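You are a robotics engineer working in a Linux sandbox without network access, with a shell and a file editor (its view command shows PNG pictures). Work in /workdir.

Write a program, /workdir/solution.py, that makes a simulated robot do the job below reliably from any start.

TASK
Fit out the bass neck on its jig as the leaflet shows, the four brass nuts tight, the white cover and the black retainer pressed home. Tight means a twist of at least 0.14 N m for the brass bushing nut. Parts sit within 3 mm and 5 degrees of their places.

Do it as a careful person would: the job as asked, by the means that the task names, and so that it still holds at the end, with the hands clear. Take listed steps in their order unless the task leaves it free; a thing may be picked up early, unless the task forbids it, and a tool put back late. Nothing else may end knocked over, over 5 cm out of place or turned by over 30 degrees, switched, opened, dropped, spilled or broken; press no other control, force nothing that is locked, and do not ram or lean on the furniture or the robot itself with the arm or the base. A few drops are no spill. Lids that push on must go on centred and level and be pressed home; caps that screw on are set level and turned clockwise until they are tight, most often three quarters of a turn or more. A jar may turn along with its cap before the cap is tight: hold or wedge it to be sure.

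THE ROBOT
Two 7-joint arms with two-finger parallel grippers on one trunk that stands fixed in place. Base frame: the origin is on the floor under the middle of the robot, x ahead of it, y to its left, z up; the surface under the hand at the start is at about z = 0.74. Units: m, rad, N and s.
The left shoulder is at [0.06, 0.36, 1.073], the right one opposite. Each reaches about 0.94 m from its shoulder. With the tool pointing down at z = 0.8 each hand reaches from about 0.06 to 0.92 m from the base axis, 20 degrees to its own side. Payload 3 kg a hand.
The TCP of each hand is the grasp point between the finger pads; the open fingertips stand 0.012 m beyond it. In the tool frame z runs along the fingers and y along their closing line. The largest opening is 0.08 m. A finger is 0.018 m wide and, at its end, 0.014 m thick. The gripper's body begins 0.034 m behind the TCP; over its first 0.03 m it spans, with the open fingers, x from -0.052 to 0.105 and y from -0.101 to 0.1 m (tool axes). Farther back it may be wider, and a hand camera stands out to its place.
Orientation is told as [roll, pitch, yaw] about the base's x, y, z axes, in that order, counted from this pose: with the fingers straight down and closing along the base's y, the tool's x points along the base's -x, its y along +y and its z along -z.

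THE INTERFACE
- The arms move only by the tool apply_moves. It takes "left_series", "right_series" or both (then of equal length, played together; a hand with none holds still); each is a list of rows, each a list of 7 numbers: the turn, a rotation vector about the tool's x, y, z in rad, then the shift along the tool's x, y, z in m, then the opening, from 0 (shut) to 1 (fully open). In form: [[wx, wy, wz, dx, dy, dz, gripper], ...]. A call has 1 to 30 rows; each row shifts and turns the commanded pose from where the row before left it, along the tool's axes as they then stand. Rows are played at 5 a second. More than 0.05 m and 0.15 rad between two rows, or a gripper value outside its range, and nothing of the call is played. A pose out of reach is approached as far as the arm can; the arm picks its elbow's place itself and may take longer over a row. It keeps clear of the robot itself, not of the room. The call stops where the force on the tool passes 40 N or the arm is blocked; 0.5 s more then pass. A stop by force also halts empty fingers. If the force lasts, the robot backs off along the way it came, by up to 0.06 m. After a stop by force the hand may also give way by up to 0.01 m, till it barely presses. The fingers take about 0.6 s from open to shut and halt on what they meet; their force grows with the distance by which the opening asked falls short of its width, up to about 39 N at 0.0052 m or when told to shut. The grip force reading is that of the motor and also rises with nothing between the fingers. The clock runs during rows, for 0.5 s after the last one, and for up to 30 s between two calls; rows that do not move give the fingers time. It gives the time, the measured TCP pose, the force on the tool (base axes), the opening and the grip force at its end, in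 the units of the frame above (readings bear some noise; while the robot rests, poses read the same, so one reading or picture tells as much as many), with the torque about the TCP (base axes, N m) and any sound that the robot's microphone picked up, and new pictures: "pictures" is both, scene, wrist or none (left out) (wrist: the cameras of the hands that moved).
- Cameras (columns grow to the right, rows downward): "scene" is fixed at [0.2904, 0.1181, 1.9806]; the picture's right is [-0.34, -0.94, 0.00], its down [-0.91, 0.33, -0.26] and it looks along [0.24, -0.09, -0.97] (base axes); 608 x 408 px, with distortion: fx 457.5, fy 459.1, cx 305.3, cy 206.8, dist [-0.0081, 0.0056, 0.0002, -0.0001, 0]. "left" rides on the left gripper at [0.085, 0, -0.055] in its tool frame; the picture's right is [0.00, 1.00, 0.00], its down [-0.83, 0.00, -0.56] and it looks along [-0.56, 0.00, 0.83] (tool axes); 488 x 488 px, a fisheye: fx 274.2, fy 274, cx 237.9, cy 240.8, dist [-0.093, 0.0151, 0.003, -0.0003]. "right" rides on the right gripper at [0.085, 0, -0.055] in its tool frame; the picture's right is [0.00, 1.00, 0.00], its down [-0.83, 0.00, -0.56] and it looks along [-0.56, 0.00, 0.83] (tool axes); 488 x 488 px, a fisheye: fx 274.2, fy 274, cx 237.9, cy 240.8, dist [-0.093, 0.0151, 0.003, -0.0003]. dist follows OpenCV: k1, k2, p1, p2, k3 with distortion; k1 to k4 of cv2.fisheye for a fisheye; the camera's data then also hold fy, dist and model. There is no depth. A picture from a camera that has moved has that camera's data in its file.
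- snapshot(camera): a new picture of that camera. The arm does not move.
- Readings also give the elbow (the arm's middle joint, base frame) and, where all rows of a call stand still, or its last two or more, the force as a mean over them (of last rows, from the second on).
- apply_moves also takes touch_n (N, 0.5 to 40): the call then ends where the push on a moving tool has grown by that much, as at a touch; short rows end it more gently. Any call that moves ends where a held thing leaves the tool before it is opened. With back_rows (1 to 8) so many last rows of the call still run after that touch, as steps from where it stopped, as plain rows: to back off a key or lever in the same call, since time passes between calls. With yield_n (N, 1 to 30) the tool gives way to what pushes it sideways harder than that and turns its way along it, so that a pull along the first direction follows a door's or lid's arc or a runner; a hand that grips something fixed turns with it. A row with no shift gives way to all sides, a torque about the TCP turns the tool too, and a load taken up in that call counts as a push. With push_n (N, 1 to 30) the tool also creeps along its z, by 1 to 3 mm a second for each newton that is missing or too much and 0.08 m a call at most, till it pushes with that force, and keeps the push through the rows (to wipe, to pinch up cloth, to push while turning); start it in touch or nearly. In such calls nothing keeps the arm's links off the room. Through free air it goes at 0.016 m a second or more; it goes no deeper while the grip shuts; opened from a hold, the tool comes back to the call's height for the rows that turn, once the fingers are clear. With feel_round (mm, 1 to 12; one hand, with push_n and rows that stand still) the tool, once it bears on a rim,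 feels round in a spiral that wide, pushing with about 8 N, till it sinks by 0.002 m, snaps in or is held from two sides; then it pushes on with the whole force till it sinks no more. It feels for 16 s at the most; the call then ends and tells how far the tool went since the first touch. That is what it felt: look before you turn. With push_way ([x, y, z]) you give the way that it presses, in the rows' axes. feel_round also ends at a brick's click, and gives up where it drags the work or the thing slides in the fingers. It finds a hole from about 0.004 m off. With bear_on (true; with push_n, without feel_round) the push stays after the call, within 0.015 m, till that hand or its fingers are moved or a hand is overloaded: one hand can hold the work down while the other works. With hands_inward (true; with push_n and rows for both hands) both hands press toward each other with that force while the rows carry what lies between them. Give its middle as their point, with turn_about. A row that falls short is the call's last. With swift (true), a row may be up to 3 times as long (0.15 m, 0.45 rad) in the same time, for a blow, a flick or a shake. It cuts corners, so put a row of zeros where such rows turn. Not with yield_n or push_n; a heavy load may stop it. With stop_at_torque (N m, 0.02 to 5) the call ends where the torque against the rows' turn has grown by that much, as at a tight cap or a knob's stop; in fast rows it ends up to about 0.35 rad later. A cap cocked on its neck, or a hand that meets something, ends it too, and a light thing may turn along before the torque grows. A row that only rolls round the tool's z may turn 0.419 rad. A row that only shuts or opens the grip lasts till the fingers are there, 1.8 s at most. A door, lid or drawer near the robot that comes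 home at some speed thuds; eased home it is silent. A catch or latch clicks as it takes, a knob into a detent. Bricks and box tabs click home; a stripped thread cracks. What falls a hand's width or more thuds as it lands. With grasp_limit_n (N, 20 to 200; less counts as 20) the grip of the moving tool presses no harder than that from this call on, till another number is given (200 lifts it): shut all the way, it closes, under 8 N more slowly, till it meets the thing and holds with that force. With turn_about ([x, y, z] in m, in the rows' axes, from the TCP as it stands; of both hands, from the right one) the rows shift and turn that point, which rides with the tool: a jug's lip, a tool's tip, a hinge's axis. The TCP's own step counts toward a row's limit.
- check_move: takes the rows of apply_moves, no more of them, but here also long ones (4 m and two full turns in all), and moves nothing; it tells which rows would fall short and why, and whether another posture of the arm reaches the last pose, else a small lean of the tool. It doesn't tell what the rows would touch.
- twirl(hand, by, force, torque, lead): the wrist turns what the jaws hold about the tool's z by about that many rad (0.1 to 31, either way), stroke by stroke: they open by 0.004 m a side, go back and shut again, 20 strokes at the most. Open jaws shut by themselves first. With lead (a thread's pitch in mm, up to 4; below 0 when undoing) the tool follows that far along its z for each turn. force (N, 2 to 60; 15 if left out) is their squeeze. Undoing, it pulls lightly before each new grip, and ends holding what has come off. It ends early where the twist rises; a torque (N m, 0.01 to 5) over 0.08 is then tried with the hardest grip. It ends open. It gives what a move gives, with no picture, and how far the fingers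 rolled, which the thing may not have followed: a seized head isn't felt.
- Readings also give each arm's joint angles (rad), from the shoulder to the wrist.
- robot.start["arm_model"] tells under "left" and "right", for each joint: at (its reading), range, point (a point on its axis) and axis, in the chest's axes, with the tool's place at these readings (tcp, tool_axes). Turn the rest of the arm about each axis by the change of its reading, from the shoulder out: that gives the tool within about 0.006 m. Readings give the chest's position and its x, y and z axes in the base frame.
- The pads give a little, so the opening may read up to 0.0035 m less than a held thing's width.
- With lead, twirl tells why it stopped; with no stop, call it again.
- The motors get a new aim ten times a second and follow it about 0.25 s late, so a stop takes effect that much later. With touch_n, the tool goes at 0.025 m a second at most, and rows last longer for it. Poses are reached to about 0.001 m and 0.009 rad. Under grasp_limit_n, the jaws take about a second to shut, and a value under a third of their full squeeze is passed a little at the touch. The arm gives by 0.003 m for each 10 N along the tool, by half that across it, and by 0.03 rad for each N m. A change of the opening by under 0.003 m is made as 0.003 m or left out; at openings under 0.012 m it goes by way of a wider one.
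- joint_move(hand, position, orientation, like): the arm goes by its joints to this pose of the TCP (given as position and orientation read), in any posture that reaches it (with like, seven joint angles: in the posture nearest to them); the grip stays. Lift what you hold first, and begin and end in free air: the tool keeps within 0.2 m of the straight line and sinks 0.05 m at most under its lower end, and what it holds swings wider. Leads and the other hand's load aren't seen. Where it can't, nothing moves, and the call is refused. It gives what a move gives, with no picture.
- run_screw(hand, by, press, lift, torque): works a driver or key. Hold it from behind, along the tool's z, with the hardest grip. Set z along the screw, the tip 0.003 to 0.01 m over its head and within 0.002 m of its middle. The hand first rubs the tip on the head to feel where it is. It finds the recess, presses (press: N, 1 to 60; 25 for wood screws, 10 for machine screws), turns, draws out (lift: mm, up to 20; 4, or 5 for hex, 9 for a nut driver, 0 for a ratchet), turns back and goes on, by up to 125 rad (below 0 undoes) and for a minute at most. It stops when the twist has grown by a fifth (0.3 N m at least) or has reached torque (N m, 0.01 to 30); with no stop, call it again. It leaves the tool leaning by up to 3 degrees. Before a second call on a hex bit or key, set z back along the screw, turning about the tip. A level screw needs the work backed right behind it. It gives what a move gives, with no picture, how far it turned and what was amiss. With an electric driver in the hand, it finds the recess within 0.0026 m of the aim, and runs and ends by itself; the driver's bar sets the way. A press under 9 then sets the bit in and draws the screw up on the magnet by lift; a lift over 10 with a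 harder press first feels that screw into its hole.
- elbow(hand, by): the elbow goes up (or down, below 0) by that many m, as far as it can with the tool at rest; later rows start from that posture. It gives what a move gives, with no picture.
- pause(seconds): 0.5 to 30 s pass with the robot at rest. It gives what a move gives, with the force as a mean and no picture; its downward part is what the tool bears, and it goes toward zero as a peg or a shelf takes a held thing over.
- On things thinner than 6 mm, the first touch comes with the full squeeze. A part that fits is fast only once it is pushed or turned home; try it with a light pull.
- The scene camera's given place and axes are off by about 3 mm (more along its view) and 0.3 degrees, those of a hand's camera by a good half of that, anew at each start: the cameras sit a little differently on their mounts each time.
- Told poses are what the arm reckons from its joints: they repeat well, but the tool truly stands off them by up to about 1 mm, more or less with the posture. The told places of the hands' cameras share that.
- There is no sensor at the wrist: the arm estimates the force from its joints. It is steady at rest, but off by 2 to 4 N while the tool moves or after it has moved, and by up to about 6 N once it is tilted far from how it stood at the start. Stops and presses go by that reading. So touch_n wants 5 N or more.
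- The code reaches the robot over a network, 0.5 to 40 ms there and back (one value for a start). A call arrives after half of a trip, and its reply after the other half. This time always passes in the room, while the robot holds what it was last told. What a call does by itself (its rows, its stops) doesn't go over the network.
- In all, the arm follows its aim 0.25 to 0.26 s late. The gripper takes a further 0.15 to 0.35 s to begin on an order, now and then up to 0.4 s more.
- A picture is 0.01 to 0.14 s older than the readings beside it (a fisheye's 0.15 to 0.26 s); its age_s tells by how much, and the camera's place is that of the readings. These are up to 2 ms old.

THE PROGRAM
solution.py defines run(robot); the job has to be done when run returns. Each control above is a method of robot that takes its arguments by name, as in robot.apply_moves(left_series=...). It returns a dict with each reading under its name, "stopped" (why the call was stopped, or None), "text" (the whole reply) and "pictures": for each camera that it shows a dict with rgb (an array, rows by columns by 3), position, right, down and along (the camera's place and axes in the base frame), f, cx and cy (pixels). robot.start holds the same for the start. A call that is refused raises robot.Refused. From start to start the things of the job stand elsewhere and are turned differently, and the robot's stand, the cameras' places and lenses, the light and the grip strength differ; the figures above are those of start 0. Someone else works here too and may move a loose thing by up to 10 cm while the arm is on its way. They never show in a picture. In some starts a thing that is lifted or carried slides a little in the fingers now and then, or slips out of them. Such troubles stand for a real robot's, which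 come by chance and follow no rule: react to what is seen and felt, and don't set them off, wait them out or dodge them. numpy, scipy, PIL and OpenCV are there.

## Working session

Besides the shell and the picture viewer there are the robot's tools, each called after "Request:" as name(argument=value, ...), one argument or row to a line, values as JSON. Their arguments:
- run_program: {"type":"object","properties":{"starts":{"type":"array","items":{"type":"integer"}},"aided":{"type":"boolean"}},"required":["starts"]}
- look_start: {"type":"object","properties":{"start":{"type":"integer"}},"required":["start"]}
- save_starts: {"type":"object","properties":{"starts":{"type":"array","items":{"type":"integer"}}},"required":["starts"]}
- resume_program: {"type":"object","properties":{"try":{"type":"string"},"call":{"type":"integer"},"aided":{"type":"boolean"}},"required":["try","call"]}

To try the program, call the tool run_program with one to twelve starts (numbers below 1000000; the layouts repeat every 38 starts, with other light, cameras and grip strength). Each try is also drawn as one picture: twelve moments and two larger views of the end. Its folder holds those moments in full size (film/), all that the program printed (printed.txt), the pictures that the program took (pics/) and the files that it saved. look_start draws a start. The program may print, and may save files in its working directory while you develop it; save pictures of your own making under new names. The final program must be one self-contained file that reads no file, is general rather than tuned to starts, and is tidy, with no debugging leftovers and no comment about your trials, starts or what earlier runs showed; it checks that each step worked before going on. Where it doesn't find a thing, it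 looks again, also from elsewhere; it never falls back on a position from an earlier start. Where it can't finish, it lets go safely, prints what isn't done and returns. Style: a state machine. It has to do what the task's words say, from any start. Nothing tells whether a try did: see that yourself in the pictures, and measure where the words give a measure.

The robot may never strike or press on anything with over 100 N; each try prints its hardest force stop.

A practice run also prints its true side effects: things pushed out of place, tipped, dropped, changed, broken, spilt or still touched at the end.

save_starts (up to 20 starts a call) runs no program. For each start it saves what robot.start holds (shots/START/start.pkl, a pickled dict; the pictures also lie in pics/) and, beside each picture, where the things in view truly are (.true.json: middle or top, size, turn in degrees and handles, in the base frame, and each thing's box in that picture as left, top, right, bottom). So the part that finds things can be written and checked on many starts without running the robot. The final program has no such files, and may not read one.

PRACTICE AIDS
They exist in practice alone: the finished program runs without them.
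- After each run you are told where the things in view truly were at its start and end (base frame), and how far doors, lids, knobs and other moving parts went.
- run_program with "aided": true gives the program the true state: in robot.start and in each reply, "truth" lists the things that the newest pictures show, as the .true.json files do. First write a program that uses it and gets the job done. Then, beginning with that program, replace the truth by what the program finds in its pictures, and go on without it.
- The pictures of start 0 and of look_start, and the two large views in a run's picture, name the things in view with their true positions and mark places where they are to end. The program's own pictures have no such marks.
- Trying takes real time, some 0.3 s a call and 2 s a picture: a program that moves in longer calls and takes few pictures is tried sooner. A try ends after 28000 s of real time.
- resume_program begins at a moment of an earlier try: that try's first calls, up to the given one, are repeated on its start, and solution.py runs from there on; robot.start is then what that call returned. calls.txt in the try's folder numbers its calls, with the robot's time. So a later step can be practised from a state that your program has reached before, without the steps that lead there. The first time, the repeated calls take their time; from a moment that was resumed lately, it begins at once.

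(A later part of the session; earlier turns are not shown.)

```bash
cd /workdir && sed -n 1,290p src/i_skills.py
```

```text
# ---------------------------------------------------------------- looking about

def calibration_views(hand, spot):
    views = ((0, 0.3, 0.17), (-1.57, 0.2, 0.15), (-2.6, 0, 0.17), (1.2, 0.2, 0.15), (0, -0.1, 0.15))
    return [camera_on(spot, distance, yaw * hand.sign, pitch) for yaw, pitch, distance in views]


def survey_views(spot):
    views = ((-0.1, 0.05, 0), (-0.1, -0.15, 0), (-0.1, -0.35, 0), (0.12, -0.35, 1.6), (0.12, -0.17, 2.6), (0.1, 0.03, 2.6))
    return [camera_on(np.r_[spot[:2] + [x, y], TABLE], 0.26, yaw, 0.35) for x, y, yaw in views]


class Scout:
    """Moves the empty hands about above the bench and keeps the knowledge of the bench up to date."""

    def __init__(self, rig):
        self.rig, self.bench = rig, None

    def travel(self, hand, target, room=None, load=np.zeros((0, 3))):
        stations = (room or Room(self.bench.terrain())).route(hand, target, load)
        if not hand.follow(stations, 0.15 if len(load) else 0.24):
            raise Trouble(f"the {hand.side} hand did not get to where it should")

    def park(self, hand, room=None):
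        if not hand.is_parked:
            self.travel(hand, hand.parking, room)

    def use(self, hand):
        """Gets the other hand out of this one's way."""
        self.park(self.rig.other(hand))
        return hand

    def pictures_from(self, hand, tools, room):
        """Pictures from these poses, each drawn in toward the robot as far as reach and room demand."""
        pictures, hand.opening = [], 0.08
        for tool in tools:
            nearer = np.array([hand.drawn_in(tool, by) for by in np.arange(0, 0.3, 0.005)])
            good = (hand.spare_reach(nearer) > 20 * MM) & (room.in_free_air(nearer, 0.08) > 0)
            if good.any():
                self.travel(hand, nearer[good.argmax()], room)
                pictures.append(hand.look())
        return pictures

    def look_at(self, spot, distance, count):
        """Pictures of the spot from so many sides, by the hand that gets there best."""
        room = Room(self.bench.terrain())
        views = {hand: room.viewpoints(hand, spot, distance, count) for hand in self.rig.hands}
        hand = min(views, key=lambda hand: views[hand][0] + count * hand.is_parked)
        return self.pictures_from(self.use(hand), views[hand][1], room)

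    def overview(self, attempt):
        """A picture of each hand from high above, at each attempt from somewhere else."""
        self.rig.go({hand: pose([0.5, 0.125 + 0.275 * hand.sign + 0.03 * attempt, 1.1], pointing(0, 0.15 - 0.1 * attempt))
                     for hand in self.rig.hands})
        return [hand.look() for hand in self.rig.hands]

    def survey(self, attempt):
        """Finds the jig, sets both cameras right by its plate, and finds everything else."""
        overview = self.overview(attempt)
        rough = spot_plate(overview[:1])
        if rough is None:
            raise Trouble("the jig is not in sight")
        self.bench = bench = Bench(rough, find_leaflet(overview, rough))
        room = Room(bench.terrain())
        for hand in (self.rig.left, self.rig.right):
            pictures = self.pictures_from(self.use(hand), calibration_views(hand, rough[:3, 3]), room)
            found = calibrate(pictures, rough)
            if found is None:
                raise Trouble("the jig's plate does not show clearly")
            bench.jig, hand.mount = found
        overview[0].place = overview[0].told @ hand.mount
        wide = overview[:1] + self.pictures_from(hand, survey_views(bench.jig[:3, 3]), room)
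        pictures += wide[1:]
        bench.leaflet, bench.corner = find_leaflet(wide, bench.jig), find_table_corner(wide, bench.jig)
        bench.board, neck = find_board(pictures, bench.jig), find_neck(overview[:1] + pictures)
        if bench.board is None or neck is None:
            raise Trouble("the neck or the parts board is not in sight")
        bench.neck = Part(NECKS, neck)
        self.find_missing(pictures, Plan(bench.corner + 8 * MM, bench.jig[:2, 3] + [0.33, 0.25], 1.5 * MM))

    def examine(self, part, pictures):
        """Books the loose part anew from close up, or strikes it off; the new pictures join the others."""
        close = self.look_at(part.middle, 0.15, 2 + (part.kind is BONES))
        self.bench.loose.remove(part)
        terrain = self.bench.terrain()
        seen = identify(part.kind, part.middle, close + best_pictures(pictures, part.middle, terrain, 1), terrain)
        pictures += close
        if seen.score > LIKELY:
            self.bench.enter(Part(part.kind, seen.place))

    def find_missing(self, pictures, plan):
        """Books the missing parts that the pictures show; doubtful or leaning ones get a closer look."""
        for _ in range(3):
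            found = find_parts(self.bench.missing(), plan, pictures, self.bench.terrain())
            parts = [Part(seen.kind, seen.place) for seen in found]
            self.bench.loose += parts
            expected = self.bench.missing()
            for seen, part in zip(found, parts):
                if seen.score < SURE or seen.kind is BONES or not is_level(seen.place):
                    self.examine(part, pictures)
            if self.bench.missing() == expected:
                break

    def seen_in(self, seat, pictures, guesses=None):
        """The part that the pictures show lying as it should in the seat, or None."""
        kind, terrain = seat.kind, self.bench.terrain(seat.part)
        guesses = guesses or [shifted(self.bench.place_of(seat), UP * height * MM) @ likeness
                              for height in (0, 3, 6) for likeness in likenesses(kind)[:4 if kind is NUTS else 1]]
        loose = slack(1.2, 0.5 * len(pictures), 1.5, 4 * (kind.period > 10))
        seen = max((fit(kind.shape, guess, pictures, loose, (4, 3, 2, 1.5), terrain) for guess in guesses), key=lambda one: one.support)
        part = Part(kind, seen.place)
        return part if seen.support > 0.35 and tones_fit(kind, seen.place, pictures) and self.bench.sits_in(part, seat) else None

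    def search_near(self, spot):
        """Takes stock round the spot: strikes off the loose parts that are gone, and books the missing ones."""
        bench, spot = self.bench, np.r_[np.maximum(spot[:2], self.bench.corner + 60 * MM), TABLE + 20 * MM]
        pictures, plan = self.look_at(spot, 0.22, 3), bench.around(spot, 0.16)
        board = best_fit(BOARD, [bench.board], pictures, slack(6, 0, 0, 3), 0.4)
        bench.board = bench.board if board is None else board
        for part in [part for part in bench.loose if np.abs(part.middle - spot)[:2].max() < 0.15]:
            terrain = bench.terrain(part)
            views = best_pictures(pictures, part.middle, terrain, 3)
            if views:
                seen = refine(part.kind, part.place, views, terrain, is_level(part.place))
                if seen.score < LIKELY or gap(seen.place, part.place)[0] > 2.5 * MM:
                    bench.loose.remove(part)
        self.find_missing(pictures, plan)

    def search_for(self, kind):
        """Looks over the whole table, patch by patch, till a loose part of that kind turns up."""
        for y, x in itertools.product((-0.15, -0.38, 0.08, 0.3, 0.52), (-0.13, 0.1)):
            self.search_near(self.bench.jig[:3, 3] + [x, y, 0])
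            if self.bench.lying(kind):
                return
        raise Trouble(f"a {kind.name} is nowhere to be seen")

    def search_for_neck(self):
        neck = self.bench.neck
        place = find_neck(self.look_at(neck.place[:3, 3], 0.25, 2))
        place = find_neck(self.overview(0)) if place is None else place
        if place is None:
            raise Trouble("the neck is not in sight")
        neck.place = place
        place = best_fit(HEAD, [place], self.look_at(place[:3, 3], 0.16, 2), slack(4, 4, 2, 2), 0.35)
        neck.place = neck.place if place is None else place


# ---------------------------------------------------------------- handling parts

HOVER, LANDING = 42 * MM, 11 * MM


def backed_off(tool, by):
    return tool @ pose([0, 0, -by])


class Load:
    """A part in a hand; held is its pose in the tool's frame, origin where it was picked up."""

    def __init__(self, hand, part, held):
        self.hand, self.part, self.held, self.width, self.origin = hand, part, held, hand.width, part.place

    def is_there(self):
        return self.hand.width > max(self.width - 3.5 * MM, 0.5 * self.width)

    def tool_for(self, place, above=0.0):
        return shifted(place, UP * above) @ inverse(self.held)

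    def correct(self, picture):
        """Corrects the pose in the hand from a picture of that hand, also if the part has slid."""
        shape, view = self.part.kind.shape, [picture.from_tool()]
        best = fit(shape, self.held, view, np.r_[0.6 * MM, 0.3 * MM, 0.6 * MM, np.radians([0.7, 1.5, 1.5])], (3, 2, 1.5, 1.5))
        moves = [pose([x * MM, 0, z * MM]) for x, z in ((0, 0), (3, 0), (-3, 0), (0, 3), (0, -3), (0, 6), (0, 9), (6, 0), (-6, 0))]
        moves += [pose(axes=turn([0, angle, 0])) for angle in (-0.5, -0.25, 0.25, 0.5)]
        guesses = [move @ self.held for move in moves] + [self.held @ pose(yaw=yaw) for yaw in (-0.26, 0.26)]
        wide = max((fit(shape, guess, view, np.r_[2 * MM, 0.5 * MM, 2 * MM, np.radians([2, 8, 5])], (5, 3, 2, 1.5, 1.5))
                    for guess in guesses), key=lambda one: one.support * min(one.count / max(best.count, 1), 1))
        self.held = (wide if wide.support > best.support + 0.1 else best).place


class Handler(Scout):
    """Picks parts up, passes them on, drags them and sets them down. doubt is the spot to look at if that fails."""

    def __init__(self, rig):
        super().__init__(rig)
        self.load, self.doubt, self.failed = None, None, []

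    def check_hold(self):
        if not self.load.is_there():
            raise Trouble(f"the {self.load.part.kind.name} has slipped out of the fingers")

    def carry(self, target):
        load = self.load
        self.travel(load.hand, target, Room(self.bench.terrain(load.part)), apply(load.held, load.part.kind.shape.points[::3]))
        self.check_hold()

    def hover_over(self, hand, part, relative):
        """Brings the hand over a pose that is given in the part's frame."""
        self.doubt = part.middle
        self.failed.append(part.place @ relative)
        self.travel(hand, shifted(backed_off(part.place @ relative, 15 * MM), UP * 30 * MM))
        self.failed.pop()

    def make_sure_of(self, part, picture):
        """Corrects the place of a part that should lie under the hand."""
        loose = slack(2, 0.1, 0, 4 * (part.kind.period > 10)) if is_level(part.place) else slack(1, 0.5, 2, 3)
        seen = fit(part.kind.shape, part.place, [picture], loose, (6, 4, 3, 2, 1.5), self.bench.terrain(part))
        if seen.count > 15 and (seen.support < 0.3 or gap(seen.place, part.place)[0] > 4 * MM):
            raise Trouble(f"the {part.kind.name} is not where it was")
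        part.place = seen.place

    def grasp(self, hand, part, grip):
        """Shuts the fingers on the part that lies between them."""
        miss = (inverse(hand.pose) @ part.place @ grip.tool)[:3, 3] * [1, 0, 1]
        hand.set_opening(0)
        if not -3.4 * MM < hand.width - grip.width < 1.5 * MM:
            hand.set_opening(opening_for(grip.width))
            raise Trouble(f"the fingers did not shut on the {part.kind.name} as they should")
        return Load(hand, part, pose(miss) @ inverse(grip.tool))

    def lift(self, hand, part, grip):
        """Lowers the open fingers round the part, takes hold of it and lifts it a little."""
        tool = part.place @ grip.tool
        self.failed.append(tool)
        grazing = Room(self.bench.terrain(part)).headroom(1, tool[None], skin(finger_boxes(grip.width), 1))[0] < 0.7 * MM
        arrived = hand.go(backed_off(tool, 15 * MM), 0.1)
        if not arrived or hand.ease_to(shifted(tool, -UP * 1.2 * MM * grazing)) > (1.5 + grazing) * MM:
            raise Trouble(f"the fingers were stopped short of the {part.kind.name}")
        self.load = self.grasp(hand, part, grip)
        hand.go(shifted(hand.aim, UP * 15 * MM), 0.04)
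        self.check_hold()
        self.failed.pop()

    def pick_up(self, part, pick):
        hand = self.use(pick.hand)
        hand.opening = opening_for(pick.grip.width)
        self.hover_over(hand, part, pick.grip.tool)
        self.make_sure_of(part, hand.look())
        self.lift(hand, part, pick.grip)

    def let_go(self):
        """Opens the fingers and takes them away."""
        load, self.load = self.load, None
        hand = load.hand
        load.part.place = hand.pose @ load.held
        self.doubt = load.part.middle
        hand.set_opening(opening_for(load.width + 1 * MM))
        hand.follow([backed_off(hand.aim, 15 * MM), shifted(backed_off(hand.aim, 15 * MM), UP * 30 * MM)], 0.1)

    def set_down(self, place):
        """Sets the load down on the bench and looks how it has come to lie."""
        load, hand = self.load, self.load.hand
        self.carry(load.tool_for(place, HOVER))
        load.correct(hand.look())
        hand.go(load.tool_for(place, 8 * MM), 0.08)
        hand.ease_to(load.tool_for(place, -0.5 * MM), 6)
        self.let_go()
        self.examine(load.part, [hand.look()])

    def drag(self, drag):
        """Presses lightly on the part with the shut fingers, draws it along, and looks how it has come to lie."""
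        hand, part, relative = self.use(drag.hand), drag.part, inverse(drag.part.place) @ drag.tool
        hand.opening = 0
        self.hover_over(hand, part, relative)
        self.make_sure_of(part, hand.look())
        hand.go(shifted(part.place @ relative, UP * 8 * MM), 0.1)
        hand.ease_to(shifted(part.place @ relative, -UP * 2 * MM), 5)
        start = hand.pose
        hand.push_down(5, hand.rows(start, shifted(start, drag.shift), math.ceil(np.linalg.norm(drag.shift) / (6 * MM))))
        part.place = shifted(part.place, (hand.pose - start)[:3, 3] * [1, 1, 0])
        hand.go(shifted(hand.aim, UP * HOVER), 0.1)
        self.examine(part, [hand.look()])

    def pass_on(self, taker, grip):
        """Passes the load to the other hand, which takes it in that grip."""
        load, giver, part = self.load, self.load.hand, self.load.part
        ahead = pose([max(self.bench.corner[0] - 0.32, 0), 0, 0])
        waiting = {hand: ahead @ pose([0.44, 0.25 * hand.sign, 1], pointing()) for hand in (giver, taker)}
        given, taken = ahead @ MEETING[giver.side] @ load.held, ahead @ MEETING[taker.side] @ inverse(grip.tool)
        place = nudged(given, step_between(given, taken) / 2)
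        spare = Room(self.bench.terrain(part)).in_free_air([load.tool_for(place), backed_off(place @ grip.tool, 0.12)], 0.05)
        place = shifted(place, UP * max(20 * MM - spare.min(), 0))
        taker.opening = opening_for(grip.width)
        self.carry(waiting[giver])
        self.travel(taker, waiting[taker])
        try:
            if not giver.go(load.tool_for(place), 0.15):
                raise Trouble(f"the {giver.side} hand did not get to the meeting place")
```

```bash
cd /workdir && sed -n 291,512p src/i_skills.py; cat src/j_job.py
```

```text
            load.correct(giver.look())
            place = giver.pose @ load.held
            if not taker.follow([backed_off(place @ grip.tool, by) for by in (0.12, 0.04)]):
                raise Trouble(f"the {taker.side} hand did not get to the meeting place")
            self.check_hold()
            part.place = fit(part.kind.shape, place, [taker.look()], slack(1.2, 1.2, 1.5, 1.5), (6, 4, 3, 2, 1.5)).place
            taker.go(backed_off(part.place @ grip.tool, 12 * MM), 0.08)
            if taker.ease_to(part.place @ grip.tool) > 1.5 * MM:
                raise Trouble(f"the fingers were stopped short of the {part.kind.name}")
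            self.load = self.grasp(taker, part, grip)
            giver.set_opening(opening_for(load.width + 4 * MM))
        finally:
            holder = self.load.hand
            for hand in (self.rig.other(holder), holder):
                if hand.aim[2, 2] > -0.9:
                    hand.follow([backed_off(hand.aim, 0.08), waiting[hand]], 0.15)
            self.park(self.rig.other(holder))
        self.check_hold()

    def rid_of_load(self):
        """Sets the load down wherever that can be done in the grip that the hand has."""
        load, hand, part = self.load, self.load.hand, self.load.part
        hand.go(shifted(hand.aim, UP * 25 * MM), 0.05)
        room, grip = Room(self.bench.terrain(part)), Grip(inverse(load.held), load.width, 0, False)
        for above, up in itertools.product((0, 4 * MM, 12 * MM), part.kind.rests):
            places = [load.origin] if part.kind is NECKS else self.bench.resting_places(part, up)
            puts = holds(hand, [grip], [shifted(place, UP * above) for place in places], room)
            if puts:
                self.carry(load.tool_for(puts[0].place, HOVER))
                break
        hand.ease_to(shifted(hand.aim, -UP * 0.15), 6)
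        self.let_go()


# ---------------------------------------------------------------- seating and fastening

NUT_FLATS, THREAD = 19 * MM, 1 * MM
HAND_SPACE = Shape([(disc(300), 0, 150)], cell=10, spacing=500)


class Fitter(Handler):
    """Puts parts into their seats and fastens them."""

    def correct_base(self, seat, picture):
        """Corrects the place of the plate or the headstock that bears the seat, as this camera sees it from here."""
        bench, load = self.bench, self.load
        terrain = bench.terrain(load and load.part)
        if load:
            terrain.add(load.part.kind.shape, picture.tool @ load.held)
        shape, place = (PLATE, bench.jig) if seat.kind is HEADS else (HEAD, bench.neck.place)
        seen = fit(shape, place, [picture], slack(1, 0.3, 0.05, 0.3), (4, 3, 2, 1.5), terrain)
        if seen.support > 0.35 and seen.count > 80:
            if seat.kind is HEADS:
                bench.jig = seen.place
            else:
                bench.neck.place = seen.place

    def insert(self, seat, likeness, attempt):
        """One try at putting the load into the seat from above; tells whether it went in."""
        load, hand, how = self.load, self.load.hand, SEATING[seat.kind]
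        picture = hand.look()
        load.correct(picture)
        self.correct_base(seat, picture)
        goal = self.bench.place_of(seat) @ pose(yaw=(0, 0, 0.025, -0.025)[attempt]) @ likeness
        if np.isinf(Room(self.bench.terrain(load.part)).crowding(load.tool_for(goal, (how.release + 3) * MM)[None], load.width)[0]):
            raise Trouble(f"the {seat.kind.name} lies badly in the fingers")

        def still_to_go():
            return middle_of(seat.kind, hand.pose @ load.held)[2] - middle_of(seat.kind, goal)[2] - how.release * MM

        if not hand.land(load.tool_for(goal, LANDING), 0.3 * MM):
            return False
        hand.ease_to(shifted(hand.aim, -UP * (still_to_go() + 1.2 * MM)))
        if still_to_go() > 2 * MM and how.feel:
            hand.push_down(how.force, [hand.row()] * 3, feel_round=how.feel + attempt // 2)
        self.check_hold()
        return still_to_go() < 2.5 * MM

    def seat_load(self, seat, place):
        """Takes the load to the seat, in which it is to stand like that pose, and leaves it there."""
        load, hand = self.load, self.load.hand
        likeness = inverse(shifted(self.bench.place_of(seat), UP * SEATING[seat.kind].release * MM)) @ place
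        for attempt in range(4):
            self.carry(load.tool_for(self.bench.place_of(seat) @ likeness, HOVER))
            if self.insert(seat, likeness, attempt):
                break
            hand.go(shifted(hand.aim, UP * 20 * MM), 0.05)
        else:
            raise Trouble(f"the {seat.kind.name} does not go into its seat")
        self.let_go()
        self.bench.loose.remove(load.part)
        seat.part = self.seen_in(seat, [hand.look()], [load.part.place, self.bench.place_of(seat) @ likeness])
        seat.part = seat.part or self.seen_in(seat, self.look_at(load.part.middle, 0.15, 2))
        if not seat.part:
            raise Trouble(f"the {seat.kind.name} does not lie in its seat as it should")

    def watch_neck(self, spotter):
        """Brings the spotter's camera to where it sees the headstock, clear of the other hand; gives the room for it."""
        terrain = self.bench.terrain()
        terrain.add(HAND_SPACE, pose(self.rig.other(spotter).pose[:3, 3]))
        room, spotter.opening = Room(terrain), 0.08
        self.travel(spotter, room.viewpoints(spotter, self.bench.neck.place[:3, 3], 0.16, 1)[1][0], room)
        return room

    def sight_neck(self, spotter, guesses):
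        """Corrects the neck's place from a new picture."""
        place = best_fit(HEAD, guesses, [spotter.look()], slack(3, 3, 1, 0.7), 0.4)
        if place is None:
            raise Trouble("the neck is not where it should be")
        self.bench.neck.place = place
        if self.load:
            self.load.held = inverse(self.load.hand.pose) @ place

    def seat_neck(self, seat, pick):
        """One hand lays the neck over the posts while the other's camera guides it."""
        bench, neck, hand, spotter = self.bench, self.bench.neck, pick.hand, self.rig.other(pick.hand)
        hand.opening = opening_for(pick.grip.width)
        self.hover_over(self.use(hand), neck, pick.grip.tool)
        room = self.watch_neck(spotter)
        self.sight_neck(spotter, [neck.place])
        self.park(spotter, room)
        self.lift(hand, neck, pick.grip)
        posts = [one.part.place[:3, 3] - bench.place_of(one)[:3, 3] for one in bench.seats if one.kind is HEADS]
        load, goal = self.load, shifted(bench.place_of(seat), np.mean(posts, 0) * [1, 1, 0])
        self.carry(load.tool_for(goal, 55 * MM))
        neck.place = hand.pose @ load.held
        room = self.watch_neck(spotter)
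        self.sight_neck(spotter, [shifted(neck.place, UP * height * MM) for height in (0, -10, 10)])
        for attempt in range(5):
            aside = np.r_[disc(1.6, sides=4)[attempt - 1] * MM * (attempt > 0), 0]
            for above in (46, 28, 26)[2 * (attempt > 0):]:
                hand.go(load.tool_for(shifted(goal, aside), above * MM), 0.05)
                self.sight_neck(spotter, [hand.pose @ load.held])
            hand.go(load.tool_for(shifted(goal, aside), 25 * MM), 0.05)
            hand.go(shifted(hand.aim, -UP * 13 * MM), 0.02)
            self.sight_neck(spotter, [shifted(hand.pose @ load.held, UP * height * MM) for height in (0, 10)])
            if neck.place[2, 3] < goal[2, 3] + 17 * MM:
                break
        else:
            raise Trouble("the neck does not slip over the posts")
        hand.go(shifted(hand.aim, -UP * (neck.place - goal)[2, 3]), 0.02)
        self.let_go()
        self.park(hand)
        views = [spotter.look()] + self.look_at(goal[:3, 3], 0.16, 2)
        place = best_fit(HEAD, [goal, neck.place], views, slack(2, 2, 1, 0.5), 0.4)
        if place is None or gap(place, goal)[0] > 3 * MM or gap(place, goal)[1] > 0.05:
            raise Trouble("the neck does not lie flat on the machine heads")
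        neck.place, seat.part = place, neck

    def upright_at(self, place, yaws, width):
        """The hand and the pose, fingers down and turned by one of the yaws, that serve best at that place."""
        grips = [Grip(pose(axes=pointing(yaw)), width, 0, True) for yaw in yaws]
        room = Room(self.bench.terrain())
        found = [hold._replace(cost=hold.cost + 0.5 * hand.is_parked) for hand in self.rig.hands for hold in holds(hand, grips, [place], room)]
        if not found:
            raise Trouble("neither hand gets there from straight above")
        best = min(found, key=lambda hold: hold.cost)
        return self.use(best.hand), place @ best.grip.tool

    def press_home(self, seat):
        """Presses on the seated part with the shut fingers and makes sure that it is down."""
        top = pose([0, 0, seat.kind.shape.corners[:, 2].max() + 12 * MM])
        self.doubt = seat.part.middle
        hand, tool = self.upright_at(shifted(self.bench.place_of(seat) @ top, UP * 6 * MM), (math.pi / 2, -math.pi / 2), 0)
        hand.opening = 0
        self.travel(hand, shifted(tool, UP * 10 * MM))
        hand.ease_to(shifted(tool, -UP * 7 * MM))
        for force in (22, 30):
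            hand.push_down(force, [hand.row()] * 8)
        proud = hand.pose[2, 3] - (tool[2, 3] - 6 * MM)
        hand.go(shifted(hand.aim, UP * HOVER), 0.1)
        seat.part = self.seen_in(seat, [hand.look()]) or self.seen_in(seat, self.look_at(self.doubt, 0.15, 2))
        if not seat.part or proud > 1.2 * MM:
            raise Trouble(f"the {seat.kind.name} is not home")
        seat.fastened = True

    def run_down(self, seat):
        """Screws the nut down stroke by stroke till it is so tight that it forces the fingers apart."""
        self.doubt = seat.part.middle
        grip = pose([0, 0, 13.5 * MM], pointing())
        nut = pose(seat.part.place[:3, 3], yaw=yaw_of(seat.part.place[:3, :3] * [1, *[np.sign(seat.part.place[2, 2])] * 2]))
        nut[:3, 3] = np.r_[self.post_under(seat), seat.part.middle[2] - 4 * MM]
        hand, tool = self.upright_at(shifted(nut, UP * (grip[2, 3] + 8 * MM)), np.arange(6) * math.pi / 3 + math.pi / 2, NUT_FLATS)
        hand.opening = 27 * MM
        self.travel(hand, shifted(tool, UP * 25 * MM))
        hand.land(tool, 0.4 * MM)
        if hand.ease_to(shifted(hand.aim, -UP * 8 * MM)) > 2 * MM:
            raise Trouble("the fingers were stopped short of the nut")
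        lowest, turned = self.bench.place_of(seat)[2, 3] + grip[2, 3], 0.0
        low, high = self.rig.robot.start["arm_model"][hand.side]["range"][6] + np.array([0.2, -0.2])
        while not seat.fastened and turned < 9 * 2 * math.pi:
            hand.roll(-((hand.read("joint angles")[6] - low) // (math.pi / 3)) * math.pi / 3, 0.41)
            hand.set_opening(0, grasp_limit_n=27)
            if not 16 * MM < hand.width < 23 * MM:
                break
            start = hand.read("joint angles")[6]
            seat.fastened = self.stroke(hand, high, hand.pose[2, 3] - lowest)
            turned += hand.read("joint angles")[6] - start
            hand.set_opening(27 * MM)
        hand.roll((low + high) / 2 - hand.read("joint angles")[6], 0.41, -HOVER, grasp_limit_n=200)
        seat.part = self.seen_in(seat, [hand.look()]) or self.seen_in(seat, self.look_at(self.doubt, 0.15, 2))
        seat.fastened = seat.fastened and bool(seat.part) and seat.part.middle[2] < middle_of(NUTS, self.bench.place_of(seat))[2] + 2.5 * MM
        if not seat.fastened:
            raise Trouble("a nut is not down tight")

    def post_under(self, seat):
        return (seat.part.middle[:2] + self.bench.place_of(seat)[:2, 3]) / 2

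    @staticmethod
    def stroke(hand, end, height):
        """Turns the held nut till the last joint is at the end, following the thread down; tells whether the nut is tight."""
        narrowest, probes = hand.width, 0
        while (angle := end - hand.read("joint angles")[6]) > 0.15:
            if probes:
                hand.roll(0.08, 0.04)
                probes -= 1
            elif not hand.roll(angle, 0.41 if height > 1.5 * MM else 0.2, THREAD * angle / (2 * math.pi) * (height > 0), stop_at_torque=0.17):
                probes = 7
            if narrowest < NUT_FLATS + 0.3 * MM and hand.width > narrowest + 0.6 * MM:
                return True
            narrowest = min(narrowest, hand.width)
        return False


# ---------------------------------------------------------------- the job

State = enum.Enum("State", "SURVEY CLEAR MACHINE_HEADS NECK WASHERS NUTS BONE_NUT RETAINER COVER INSPECT RECOVER DONE STUCK")
KIND_OF = {State.MACHINE_HEADS: HEADS, State.NECK: NECKS, State.WASHERS: WASHERS, State.NUTS: NUTS,
           State.BONE_NUT: BONES, State.RETAINER: RETAINERS, State.COVER: COVERS}
MOST_ROUNDS, MOST_TROUBLES = 30, 8


class Job:
    """The leaflet's steps as a state machine. A round in a state does one thing and names the next state."""

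    def __init__(self, robot):
        self.robot, self.fitter = robot, Fitter(Rig(robot))
        self.state = self.interrupted = State.SURVEY
        self.rounds, self.troubles = collections.Counter(), collections.Counter()

    @property
    def bench(self):
        return self.fitter.bench

    @property
    def planner(self):
        return Planner(self.fitter.rig.hands, self.bench, self.fitter.failed)

    def step(self):
        state = self.state
        handlers = {State.SURVEY: self.survey, State.CLEAR: self.clear, State.INSPECT: self.inspect, State.RECOVER: self.recover}
        if state is not State.RECOVER:
            self.interrupted = state
        self.rounds[self.interrupted] += 1
        try:
            self.state = handlers.get(state, self.fit_next)()
        except (Trouble, self.robot.Refused) as trouble:
            print(f"{state.name}: {trouble}")
            self.troubles[self.interrupted] += 1
            self.state = State.SURVEY if state is State.SURVEY else State.RECOVER
        if self.rounds[self.interrupted] > MOST_ROUNDS or self.troubles[self.interrupted] > MOST_TROUBLES:
            self.state = State.STUCK

    def survey(self):
        self.fitter.survey(self.troubles[State.SURVEY] % 3)
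        return State.CLEAR

    def clear(self):
        """Moves out of the way what the machine heads and the neck would hem in."""
        missing = self.bench.missing()
        if missing:
            self.fitter.search_for(next(iter(missing)))
            return State.CLEAR
        move = self.rounds[State.CLEAR] < 12 and self.planner.clearing_move()
        if not move:
            return State.MACHINE_HEADS
        self.make(move)
        return State.CLEAR

    def fit_next(self):
        """Fastens a seated part of this state's kind, or brings the next one on, or goes on to the next state."""
        kind, fitter = KIND_OF[self.state], self.fitter
        fasten = {NUTS: fitter.run_down, RETAINERS: fitter.press_home, COVERS: fitter.press_home}.get(kind)
        loose_fits = [seat for seat in self.bench.seats if seat.kind is kind and seat.part and not seat.fastened]
        seats, parts = self.bench.open_seats(kind), [self.bench.neck] if kind is NECKS else self.bench.lying(kind)
        if fasten and loose_fits:
            fasten(loose_fits[0])
        elif not seats:
            return State(self.state.value + 1)
        elif not parts:
            fitter.search_for(kind)
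        else:
            fitter.doubt = parts[0].middle
            self.make(self.planner.next_move(parts, seats[0]))
        return self.state

    def make(self, move):
        fitter = self.fitter
        if not move:
            raise Trouble("no grip serves for the part as it lies")
        if isinstance(move, Drag):
            fitter.drag(move)
        elif move.part.kind is NECKS:
            fitter.seat_neck(move.seat, move.pick)
        else:
            fitter.pick_up(move.part, move.pick)
            if move.put.hand is not move.pick.hand:
                fitter.pass_on(move.put.hand, move.put.grip)
            if move.seat:
                fitter.seat_load(move.seat, move.put.place)
            else:
                fitter.set_down(move.put.place)

    def inspect(self):
        """Looks the work over once more, and goes back to the first step whose part is not in its seat."""
        for state, spot in ((State.NUTS, 0), (State.BONE_NUT, COVER_X)):
            pictures = self.fitter.look_at(apply(self.bench.neck.place, [spot * MM, 0, 0]), 0.15, 2)
            kinds = (NUTS, RETAINERS) if state is State.NUTS else (BONES, COVERS)
            for seat in [seat for seat in self.bench.seats if seat.kind in kinds]:
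                if not self.fitter.seen_in(seat, pictures) and not self.fitter.seen_in(seat, self.fitter.look_at(seat.part.middle, 0.15, 2)):
                    self.fitter.doubt, seat.part, seat.fastened = seat.part.middle, None, False
                    self.interrupted = State.NUTS
                    raise Trouble(f"a {seat.kind.name} is out of its seat")
        return State.DONE

    def recover(self):
        """Frees the hands, looks anew at the place of the trouble, and goes back to the step that it broke off."""
        fitter = self.fitter
        self.free_hands()
        if self.interrupted is State.NECK:
            fitter.search_for_neck()
        elif fitter.doubt is not None:
            fitter.search_near(fitter.doubt)
        return self.interrupted

    def free_hands(self):
        fitter = self.fitter
        if fitter.load and fitter.load.is_there():
            fitter.rid_of_load()
        elif fitter.load:
            load, fitter.load = fitter.load, None
            fitter.doubt = load.hand.pose[:3, 3]
            if load.part in self.bench.loose:
                self.bench.loose.remove(load.part)
        for hand in fitter.rig.hands:
            if hand.aim[2, 3] < 0.9:
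                hand.go(shifted(hand.aim, UP * 40 * MM), 0.08)

    def finish(self):
        """Takes the hands clear and tells what is not done."""
        fitter = self.fitter
        try:
            self.free_hands()
            for hand in fitter.rig.hands if self.bench else ():
                fitter.park(hand)
        except (Trouble, self.robot.Refused) as trouble:
            print(f"Clearing the hands: {trouble}")
        if self.state is State.DONE:
            print("The neck is fitted out.")
        else:
            steps = [state.name.lower().replace("_", " ") for state in KIND_OF if state.value >= self.interrupted.value]
            print("Not done:", ", ".join(steps) or "the last inspection")


def run(robot):
    job = Job(robot)
    while job.state not in (State.DONE, State.STUCK):
        job.step()
    job.finish()
```

```bash
cd /workdir && cat dev/harness.py dev/trace.py dev/lg.sh dev/r1.py dev/p1.py
```

```text
# ================= dev harness =================
import pickle, os, sys, time, io, traceback, json
class Proxy:
    def __init__(s, robot, n=0):
        s._r = robot; s.Refused = robot.Refused; s.start = robot.start; s.n = n; s.truth = robot.start.get('truth'); s.verbose = False; s.t = robot.start.get('t', 0)
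    def __getattr__(s, name):
        f = getattr(s._r, name)
        def call(**k):
            r = f(**k); s.n += 1
            if r.get('truth'): s.truth = r['truth']
            s.t = r.get('t', s.t)
            with open('log.txt', 'a') as o:
                kk = {a: (b if not a.endswith('series') else f'{len(b)} rows sum {np.sum(b, 0)[:6].round(4).tolist()} g={b[-1][6]:.3f}') for a, b in k.items() if a != 'pictures'}
                side = 'left' if ('left_series' in k or k.get('hand') == 'left') else 'right'
                extra = ' '.join(f"{x}={r[side + '_' + x]}" for x in ('position', 'orientation', 'force', 'torque', 'width', 'grasp_force') if side + '_' + x in r)
                notes = ' | '.join(l for l in r['text'].split('\n') if not l.startswith(('left_', 'right_', 'chest', 't:', 'truth')) and 'joints allow' not in l)
                o.write(f"{s.n} t={s.t} {name} {kk} -> stop={r.get('stopped')} {extra} :: {notes[:400]}\n")
            return r
        return call
_look = Hand.look
def _saving_look(self, *a, **k):
    p = _look(self, *a, **k); d = dict(p.__dict__); d['rgb'] = p.rgb.astype(np.uint8)
    d = {x: y for x, y in d.items() if x in ('rgb', 'focal', 'centre', 'bend', 'told', 'place', 'tool', 'width', 'tint')}
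    d['truth'] = self.rig.robot.truth; d['side'] = self.side
    pickle.dump(d, open(f'p{self.rig.robot.n:04d}_{self.side}.pkl', 'wb')); p.n = self.rig.robot.n
    return p
Hand.look = _saving_look
def fmt(T): return f"{(T[:3,3]*1e3).round(2).tolist()} {np.degrees(turn_vector(T)).round(2).tolist()}"
def mmdeg(s): return f"{(s[:3]*1e3).round(2).tolist()} {np.degrees(s[3:]).round(2).tolist()}"
_G = globals()
class _P(pickle.Pickler):
    def persistent_id(s, o):
        if isinstance(o, Proxy): return ('robot', None)
        if isinstance(o, State): return ('state', o.name)
        if isinstance(o, type) and _G.get(o.__name__) is o and o.__module__ == _G['__name__']: return ('g', o.__name__)
        if type(o).__module__ == _G['__name__'] and type(o).__name__ in ('Shape', 'Kind'):
            for k, v in _G.items():
                if v is o and k.isupper(): return ('g', k)
def save_state(obj, robot, tag=''):
    with open(f'state_{robot.n:04d}_{tag}.pkl', 'wb') as f: _P(f).dump((robot.n, obj))
def load_state(path, robot):
    class U(pickle.Unpickler):
        def persistent_load(s, p): return robot if p[0] == 'robot' else State[p[1]] if p[0] == 'state' else _G[p[1]]
    n, obj = U(open(path, 'rb')).load(); robot.n = n
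    return obj
def true_pose(t):
    c = np.array(t['centre']); y = math.radians(t['yaw']); n = t['name']
    if n == 'machine head': T = pose(c, yaw=y + math.pi / 2) @ pose([-.023, 0, -.027])
    elif n == 'bass neck': T = pose(c, yaw=y) @ pose([.2935, 0, .001])
    else: T = pose(c, yaw=y + (math.pi / 2 if 'bone' in n else 0)) @ pose([0, 0, -{'headstock washer': .00075, 'bone string nut': .0056, 'brass bushing nut': .004, 'truss rod cover': .005, 'round string retainer': .01}[n]])
    return T
def find_state(robot):
    import glob
    best = None; k = json.loads(state_key(robot.start))
    for f in sorted(glob.glob('/workdir/runs/*/state_*.pkl'), key=os.path.getmtime, reverse=True):
        m = f[:-4] + '.key'
        if not os.path.exists(m): continue
        q = json.loads(open(m).read()); d = abs(q[0] - k[0]) / 1000 + np.abs(np.array(q[1:]) - np.array(k[1:])).max()
        if best is None or d < best[0] - 1e-9: best = (d, f)
    print('resume', k, best)
    if best and best[0] < .004: return load_state(best[1], robot)
def state_key(r): return json.dumps([r.get('t'), r.get('right_position'), r.get('left_position')])
def checkpoint(obj, rig, tag):
    r = rig.reading = rig.robot.pause(seconds=0.5); save_state(obj, rig.robot, tag)
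    open(f'state_{rig.robot.n:04d}_{tag}.key', 'w').write(state_key(r))


# ================= dev trace =================
_FITS=[]
_fit=fit
def fit(shape,guess,pictures,*a,**k):
    r=_fit(shape,guess,pictures,*a,**k); _FITS.append((shape,guess,r)); return r
def _now(): return f"[{_ROBOT.n} t={_ROBOT.t:.0f}]"
def _lean(T): return round(math.degrees(math.acos(np.clip(-T[2,2],-1,1))))
def _wrap(cls,name,after):
    f=getattr(cls,name)
    def g(self,*a,**k):
        _FITS.clear()
        try: r=f(self,*a,**k)
        except Trouble as e:
            try: after(self,a,e)
            except Exception: pass
            raise
        try: after(self,a,r)
        except Exception: traceback.print_exc()
        return r
    setattr(cls,name,g)
def _f(i=-1,only=None):
    F=[x for x in _FITS if only is None or x[0] is only]
    if not F: return '-'
    s,g,r=F[i] if i is not None else max(F,key=lambda x:x[2].support); return f"{mmdeg(step_between(g,r.place))} s={r.support:.2f} n={r.count}"
def _tr(part):
    if not _ROBOT.truth: return ''
    t=min(_ROBOT.truth,key=lambda t:np.linalg.norm(np.array(t['centre'])-part.middle)+(t['name'][:2]!={'wa':'he','ne':'ba','re':'ro','co':'tr'}.get(part.kind.name[:2],part.kind.name[:2])))
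    return f" TRUE {t['centre']} {t['yaw']} {t['tilt']}"
_wrap(Handler,'make_sure_of',lambda s,a,r:print(_now(),' sure',a[0].kind.name,_f()))
_wrap(Handler,'grasp',lambda s,a,r:print(_now(),' grasp w',a[0].width,'want',round(a[2].width,4),'miss',None if isinstance(r,Trouble) else ((r.held@a[2].tool)[:3,3]*1e3).round(2).tolist()))
_wrap(Load,'correct',lambda s,a,r:print(_now(),' inhand',_f(0),'| best',_f(None),'WIDE' if s.held is not _FITS[0][2].place else '',s.hand.width))
_wrap(Fitter,'correct_base',lambda s,a,r:print(_now(),' base',_f()))
_wrap(Fitter,'insert',lambda s,a,r:print(_now(),' insert',r,'off',mmdeg(step_between(s.bench.place_of(a[0])@a[1],s.load.hand.pose@s.load.held))))
_wrap(Scout,'seen_in',lambda s,a,r:print(_now(),' seen_in',a[0].kind.name,len(a[1]),bool(r),_f(None),'off',(lambda T:((T@np.r_[a[0].kind.shape.middle,1])[:3]*1e3-a[0].kind.shape.middle*1e3).round(1).tolist())(inverse(s.bench.place_of(a[0]))@max(_FITS,key=lambda x:x[2].support)[2].place),_tr(r) if r else ''))
_wrap(Fitter,'sight_neck',lambda s,a,r:print(_now(),' neck',_f(None),'to goal',mmdeg(step_between(s.bench.place_of(s.bench.seats[4]),s.bench.neck.place))))
_wrap(Fitter,'seat_neck',lambda s,a,r:print(_now(),' neck end',_f(None),'to goal',mmdeg(step_between(s.bench.place_of(s.bench.seats[4]),s.bench.neck.place))))
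_wrap(Scout,'examine',lambda s,a,r:print(_now(),' examine',a[0].kind.name,fmt(a[0].place),'->',[fmt(p.place) for p in s.bench.loose[-1:] if p.kind is a[0].kind and np.linalg.norm(p.middle-a[0].middle)<.03]))
_wrap(Scout,'search_near',lambda s,a,r:print(_now(),' search_near',a[0].round(3),'missing',{k.name:n for k,n in s.bench.missing().items()}))
_find_parts=find_parts
def find_parts(*a):
    t=time.process_time(); r=_find_parts(*a); print(_now(),f' found in {time.process_time()-t:.0f}s',[(x.kind.name[:4],(middle_of(x.kind,x.place)*1e3).round().tolist(),round(x.score,2),round(math.degrees(tilt_of(x.place)))) for x in r]); return r
_push=Hand.push_down
def _push_down(self,force,rows,**k):
    a=self.pose; _push(self,force,rows,**k)
    print(_now(),' push',force,k,'went',((self.pose-a)[:3,3]*1e3).round(2).tolist(),'z',round(self.pose[2,3]*1e3,1),'F',self.read('force'),[l[:90] for l in self.rig.reading['text'].split('\n') if l.startswith(('heard','stopped'))])
Hand.push_down=_push_down
_stroke=Fitter.stroke
def _stroke2(hand,end,height):
    w,j,n=hand.width,hand.read('joint angles')[6],_ROBOT.n; r=_stroke(hand,end,height)
    print(_now(),f"  stroke h={height*1e3:.1f} w {w}->{hand.width} j {j}->{hand.read('joint angles')[6]} calls {_ROBOT.n-n} T={hand.read('torque')[2]} F={hand.read('force')}",r); return r
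Fitter.stroke=staticmethod(_stroke2)
_make=Job.make
def _make2(self,m):
    if isinstance(m,Drag): print(_now(),f"DRAG {m.part.kind.name} {m.hand.side} {m.cost:.1f} lean {_lean(m.tool)} by {(m.shift*1e3).round()}")
    elif m: print(_now(),f"MOVE {m.part.kind.name} {(m.part.middle*1e3).round().tolist()} {'seat' if m.seat else 'spot'} {m.pick.hand.side}>{m.put.hand.side} cost {m.cost:.1f} lean {_lean(m.pick.place@m.pick.grip.tool)},{_lean(m.put.place@m.put.grip.tool)} w{m.pick.grip.width*1e3:.0f} p{m.pick.grip.penalty:.1f}")
    return _make(self,m)
Job.make=_make2
class _Tee:
    def __init__(s,o): s.o=o
    def write(s,t):
        with open('trace.txt','a') as f: f.write(t)
    def flush(s): pass
STOP_AT=None; RESUME=False
def run(robot):
    global _ROBOT
    out=sys.stdout; sys.stdout=_Tee(out); t0=time.time()
    _ROBOT=robot=Proxy(robot); job=None
    try:
        job=(find_state(robot) if robot.start.get('t',0)>1 else None) or Job(robot)
        if robot.start.get('t',0)>1: job.fitter.rig.reading=robot.start
        last=job.state
        while job.state not in (State.DONE,State.STUCK) and job.state.name!=STOP_AT:
            job.step()
            if job.state is not last or job.state is State.NUTS:
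                checkpoint(job,job.fitter.rig,job.state.name); print(_now(),'STATE',job.state.name,f'real {time.time()-t0:.0f}'); last=job.state
        if job.state.name!=STOP_AT: job.finish()
    except Exception: traceback.print_exc(file=sys.stdout); print('CRASH',traceback.format_exc()[-600:],file=out)
    finally: sys.stdout=out
    print(job and job.state, job and {k.name:v for k,v in job.troubles.items() if v}, _now(), f'real {time.time()-t0:.0f}')
#!/bin/bash
# lg.sh run first last
awk -v a=$2 -v b=$3 '$1>=a && $1<=b' /workdir/runs/$1/log.txt | sed -E "s/apply_moves \{'//; s/_series': '/ /; s/ rows sum//; s/position=/p=/; s/orientation=/o=/; s/ grasp_force=/ gf=/; s/stop=None //; s/stop=stopped in row ([0-9]+) \(\w+ hand\): (.{24})[^=]*p=/STOP\1 \2 p=/; s/stops so far[^|]*\|?//; s/stopped in row.*//; s/, / /g; s/'push_way': \[[^]]*\]//; s/torque=/T=/; s/force=/F=/; s/width=/w=/" | cut -c1-${4:-300}
from lib import *
import re
def trace(run): return open(f'/workdir/runs/{run}/trace.txt').read().split('\n')
def pic(run,n): return P(glob.glob(f'/workdir/runs/{run}/p{n:04d}_*.pkl')[0])
def calls(run,pat): return [int(l[1:].split()[0]) for l in trace(run) if re.search(pat,l) and l.startswith('[')]
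class _R: pass
def state(run,tag,i=0):
    f=sorted(glob.glob(f'/workdir/runs/{run}/state_*_{tag}.pkl'))[i]
    class U(pickle.Unpickler):
        def persistent_load(s,p): return _R() if p[0]=='robot' else State[p[1]] if p[0]=='state' else globals()[p[1]]
    return U(open(f,'rb')).load()[1]
def mmdeg(s): return f"{(s[:3]*1e3).round(2).tolist()} {np.degrees(s[3:]).round(2).tolist()}"
def rel(a,b):
    T=inverse(a)@b; return mmdeg(np.r_[T[:3,3],turn_vector(T)])
"""plans the whole job offline from the found poses of the data starts"""
from lib import *
import time
class FakeRobot:
    start={f'{s}_{k}':v for s,y in(('left',.5),('right',-.5)) for k,v in (('position',[.45,y,1.05]),('orientation',[0,0,0]),('width',.08))}
KN={k.name:k for k in KINDS}
def bench_of(s):
    G,m=pickle.load(open(f'/workdir/dev/cal{s}.pkl','rb')); N,B,Lf,tb=pickle.load(open(f'/workdir/dev/st{s}.pkl','rb'))
    b=Bench(G,Lf); b.board=B; b.corner=tb[0]; b.neck=Part(NECKS,N)
    b.loose=[Part(KN[n],p) for n,p in pickle.load(open(f'/workdir/dev/parts{s}.pkl','rb'))]
    return b
def lean(T): return round(math.degrees(math.acos(np.clip(-T[2,2],-1,1))))
def tell(m):
    if isinstance(m,Drag): return f"DRAG {m.part.kind.name} {m.hand.side} {m.cost:.1f} lean {lean(m.tool)} by {(m.shift*1e3).round()}"
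    a=m.pick.place@m.pick.grip.tool; b=m.put.place@m.put.grip.tool
    return f"{m.part.kind.name[:4]}{'' if m.seat else '>spot'} {m.pick.hand.side[0]}{'>'+m.put.hand.side[0] if m.put.hand is not m.pick.hand else ''} {m.cost:.1f}"+(f"[{lean(a)},{lean(b)},w{m.pick.grip.width*1e3:.0f},p{m.pick.grip.penalty:.1f}]" if lean(a)+lean(b)>1 or m.pick.grip.penalty else '')
def simulate(b):
    rig=Rig(FakeRobot); P=Planner(rig.hands,b); out=[]
    def do(m):
        out.append(tell(m)); p=m.part
        if isinstance(m,Drag): p.place=shifted(p.place,m.shift)
        elif m.seat:
            p.place=shifted(m.put.place,-UP*SEATING[p.kind].release*MM); m.seat.part=p
            if p in b.loose: b.loose.remove(p)
        else:
            T=m.put.place; up=max(p.kind.rests,key=lambda up:up@T[2,:3]); ax=turn_onto(T[:3,:3]@up,UP)@T[:3,:3]
            p.place=pose([*T[:2,3],TABLE-(p.kind.shape.corners@ax[2]).min()],ax)
    for _ in range(6):
        m=P.clearing_move()
        if not m: break
        do(m)
    out.append('|')
    for K in (HEADS,NECKS,WASHERS,NUTS,BONES,RETAINERS,COVERS):
        for _ in range(8):
            if not b.open_seats(K): break
            m=P.next_move([b.neck] if K is NECKS else b.lying(K),b.open_seats(K)[0])
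            if not m: out.append(f'**NO PLAN {K.name}**'); break
            do(m)
    return out
def work(s):
    t0=time.time(); o=simulate(bench_of(s)); return f'== {s} {time.time()-t0:.0f}s '+'; '.join(o)
if __name__=='__main__':
    import multiprocessing as mp
    cv2.setNumThreads(1)
    t0=time.time(); print({k.name:len(grips_of(k)) for k in PINCHES},time.time()-t0)
    with mp.Pool(2) as p:
        for r in p.imap(work,[int(a) for a in sys.argv[1:]] or STARTS): print(r,flush=True)
```

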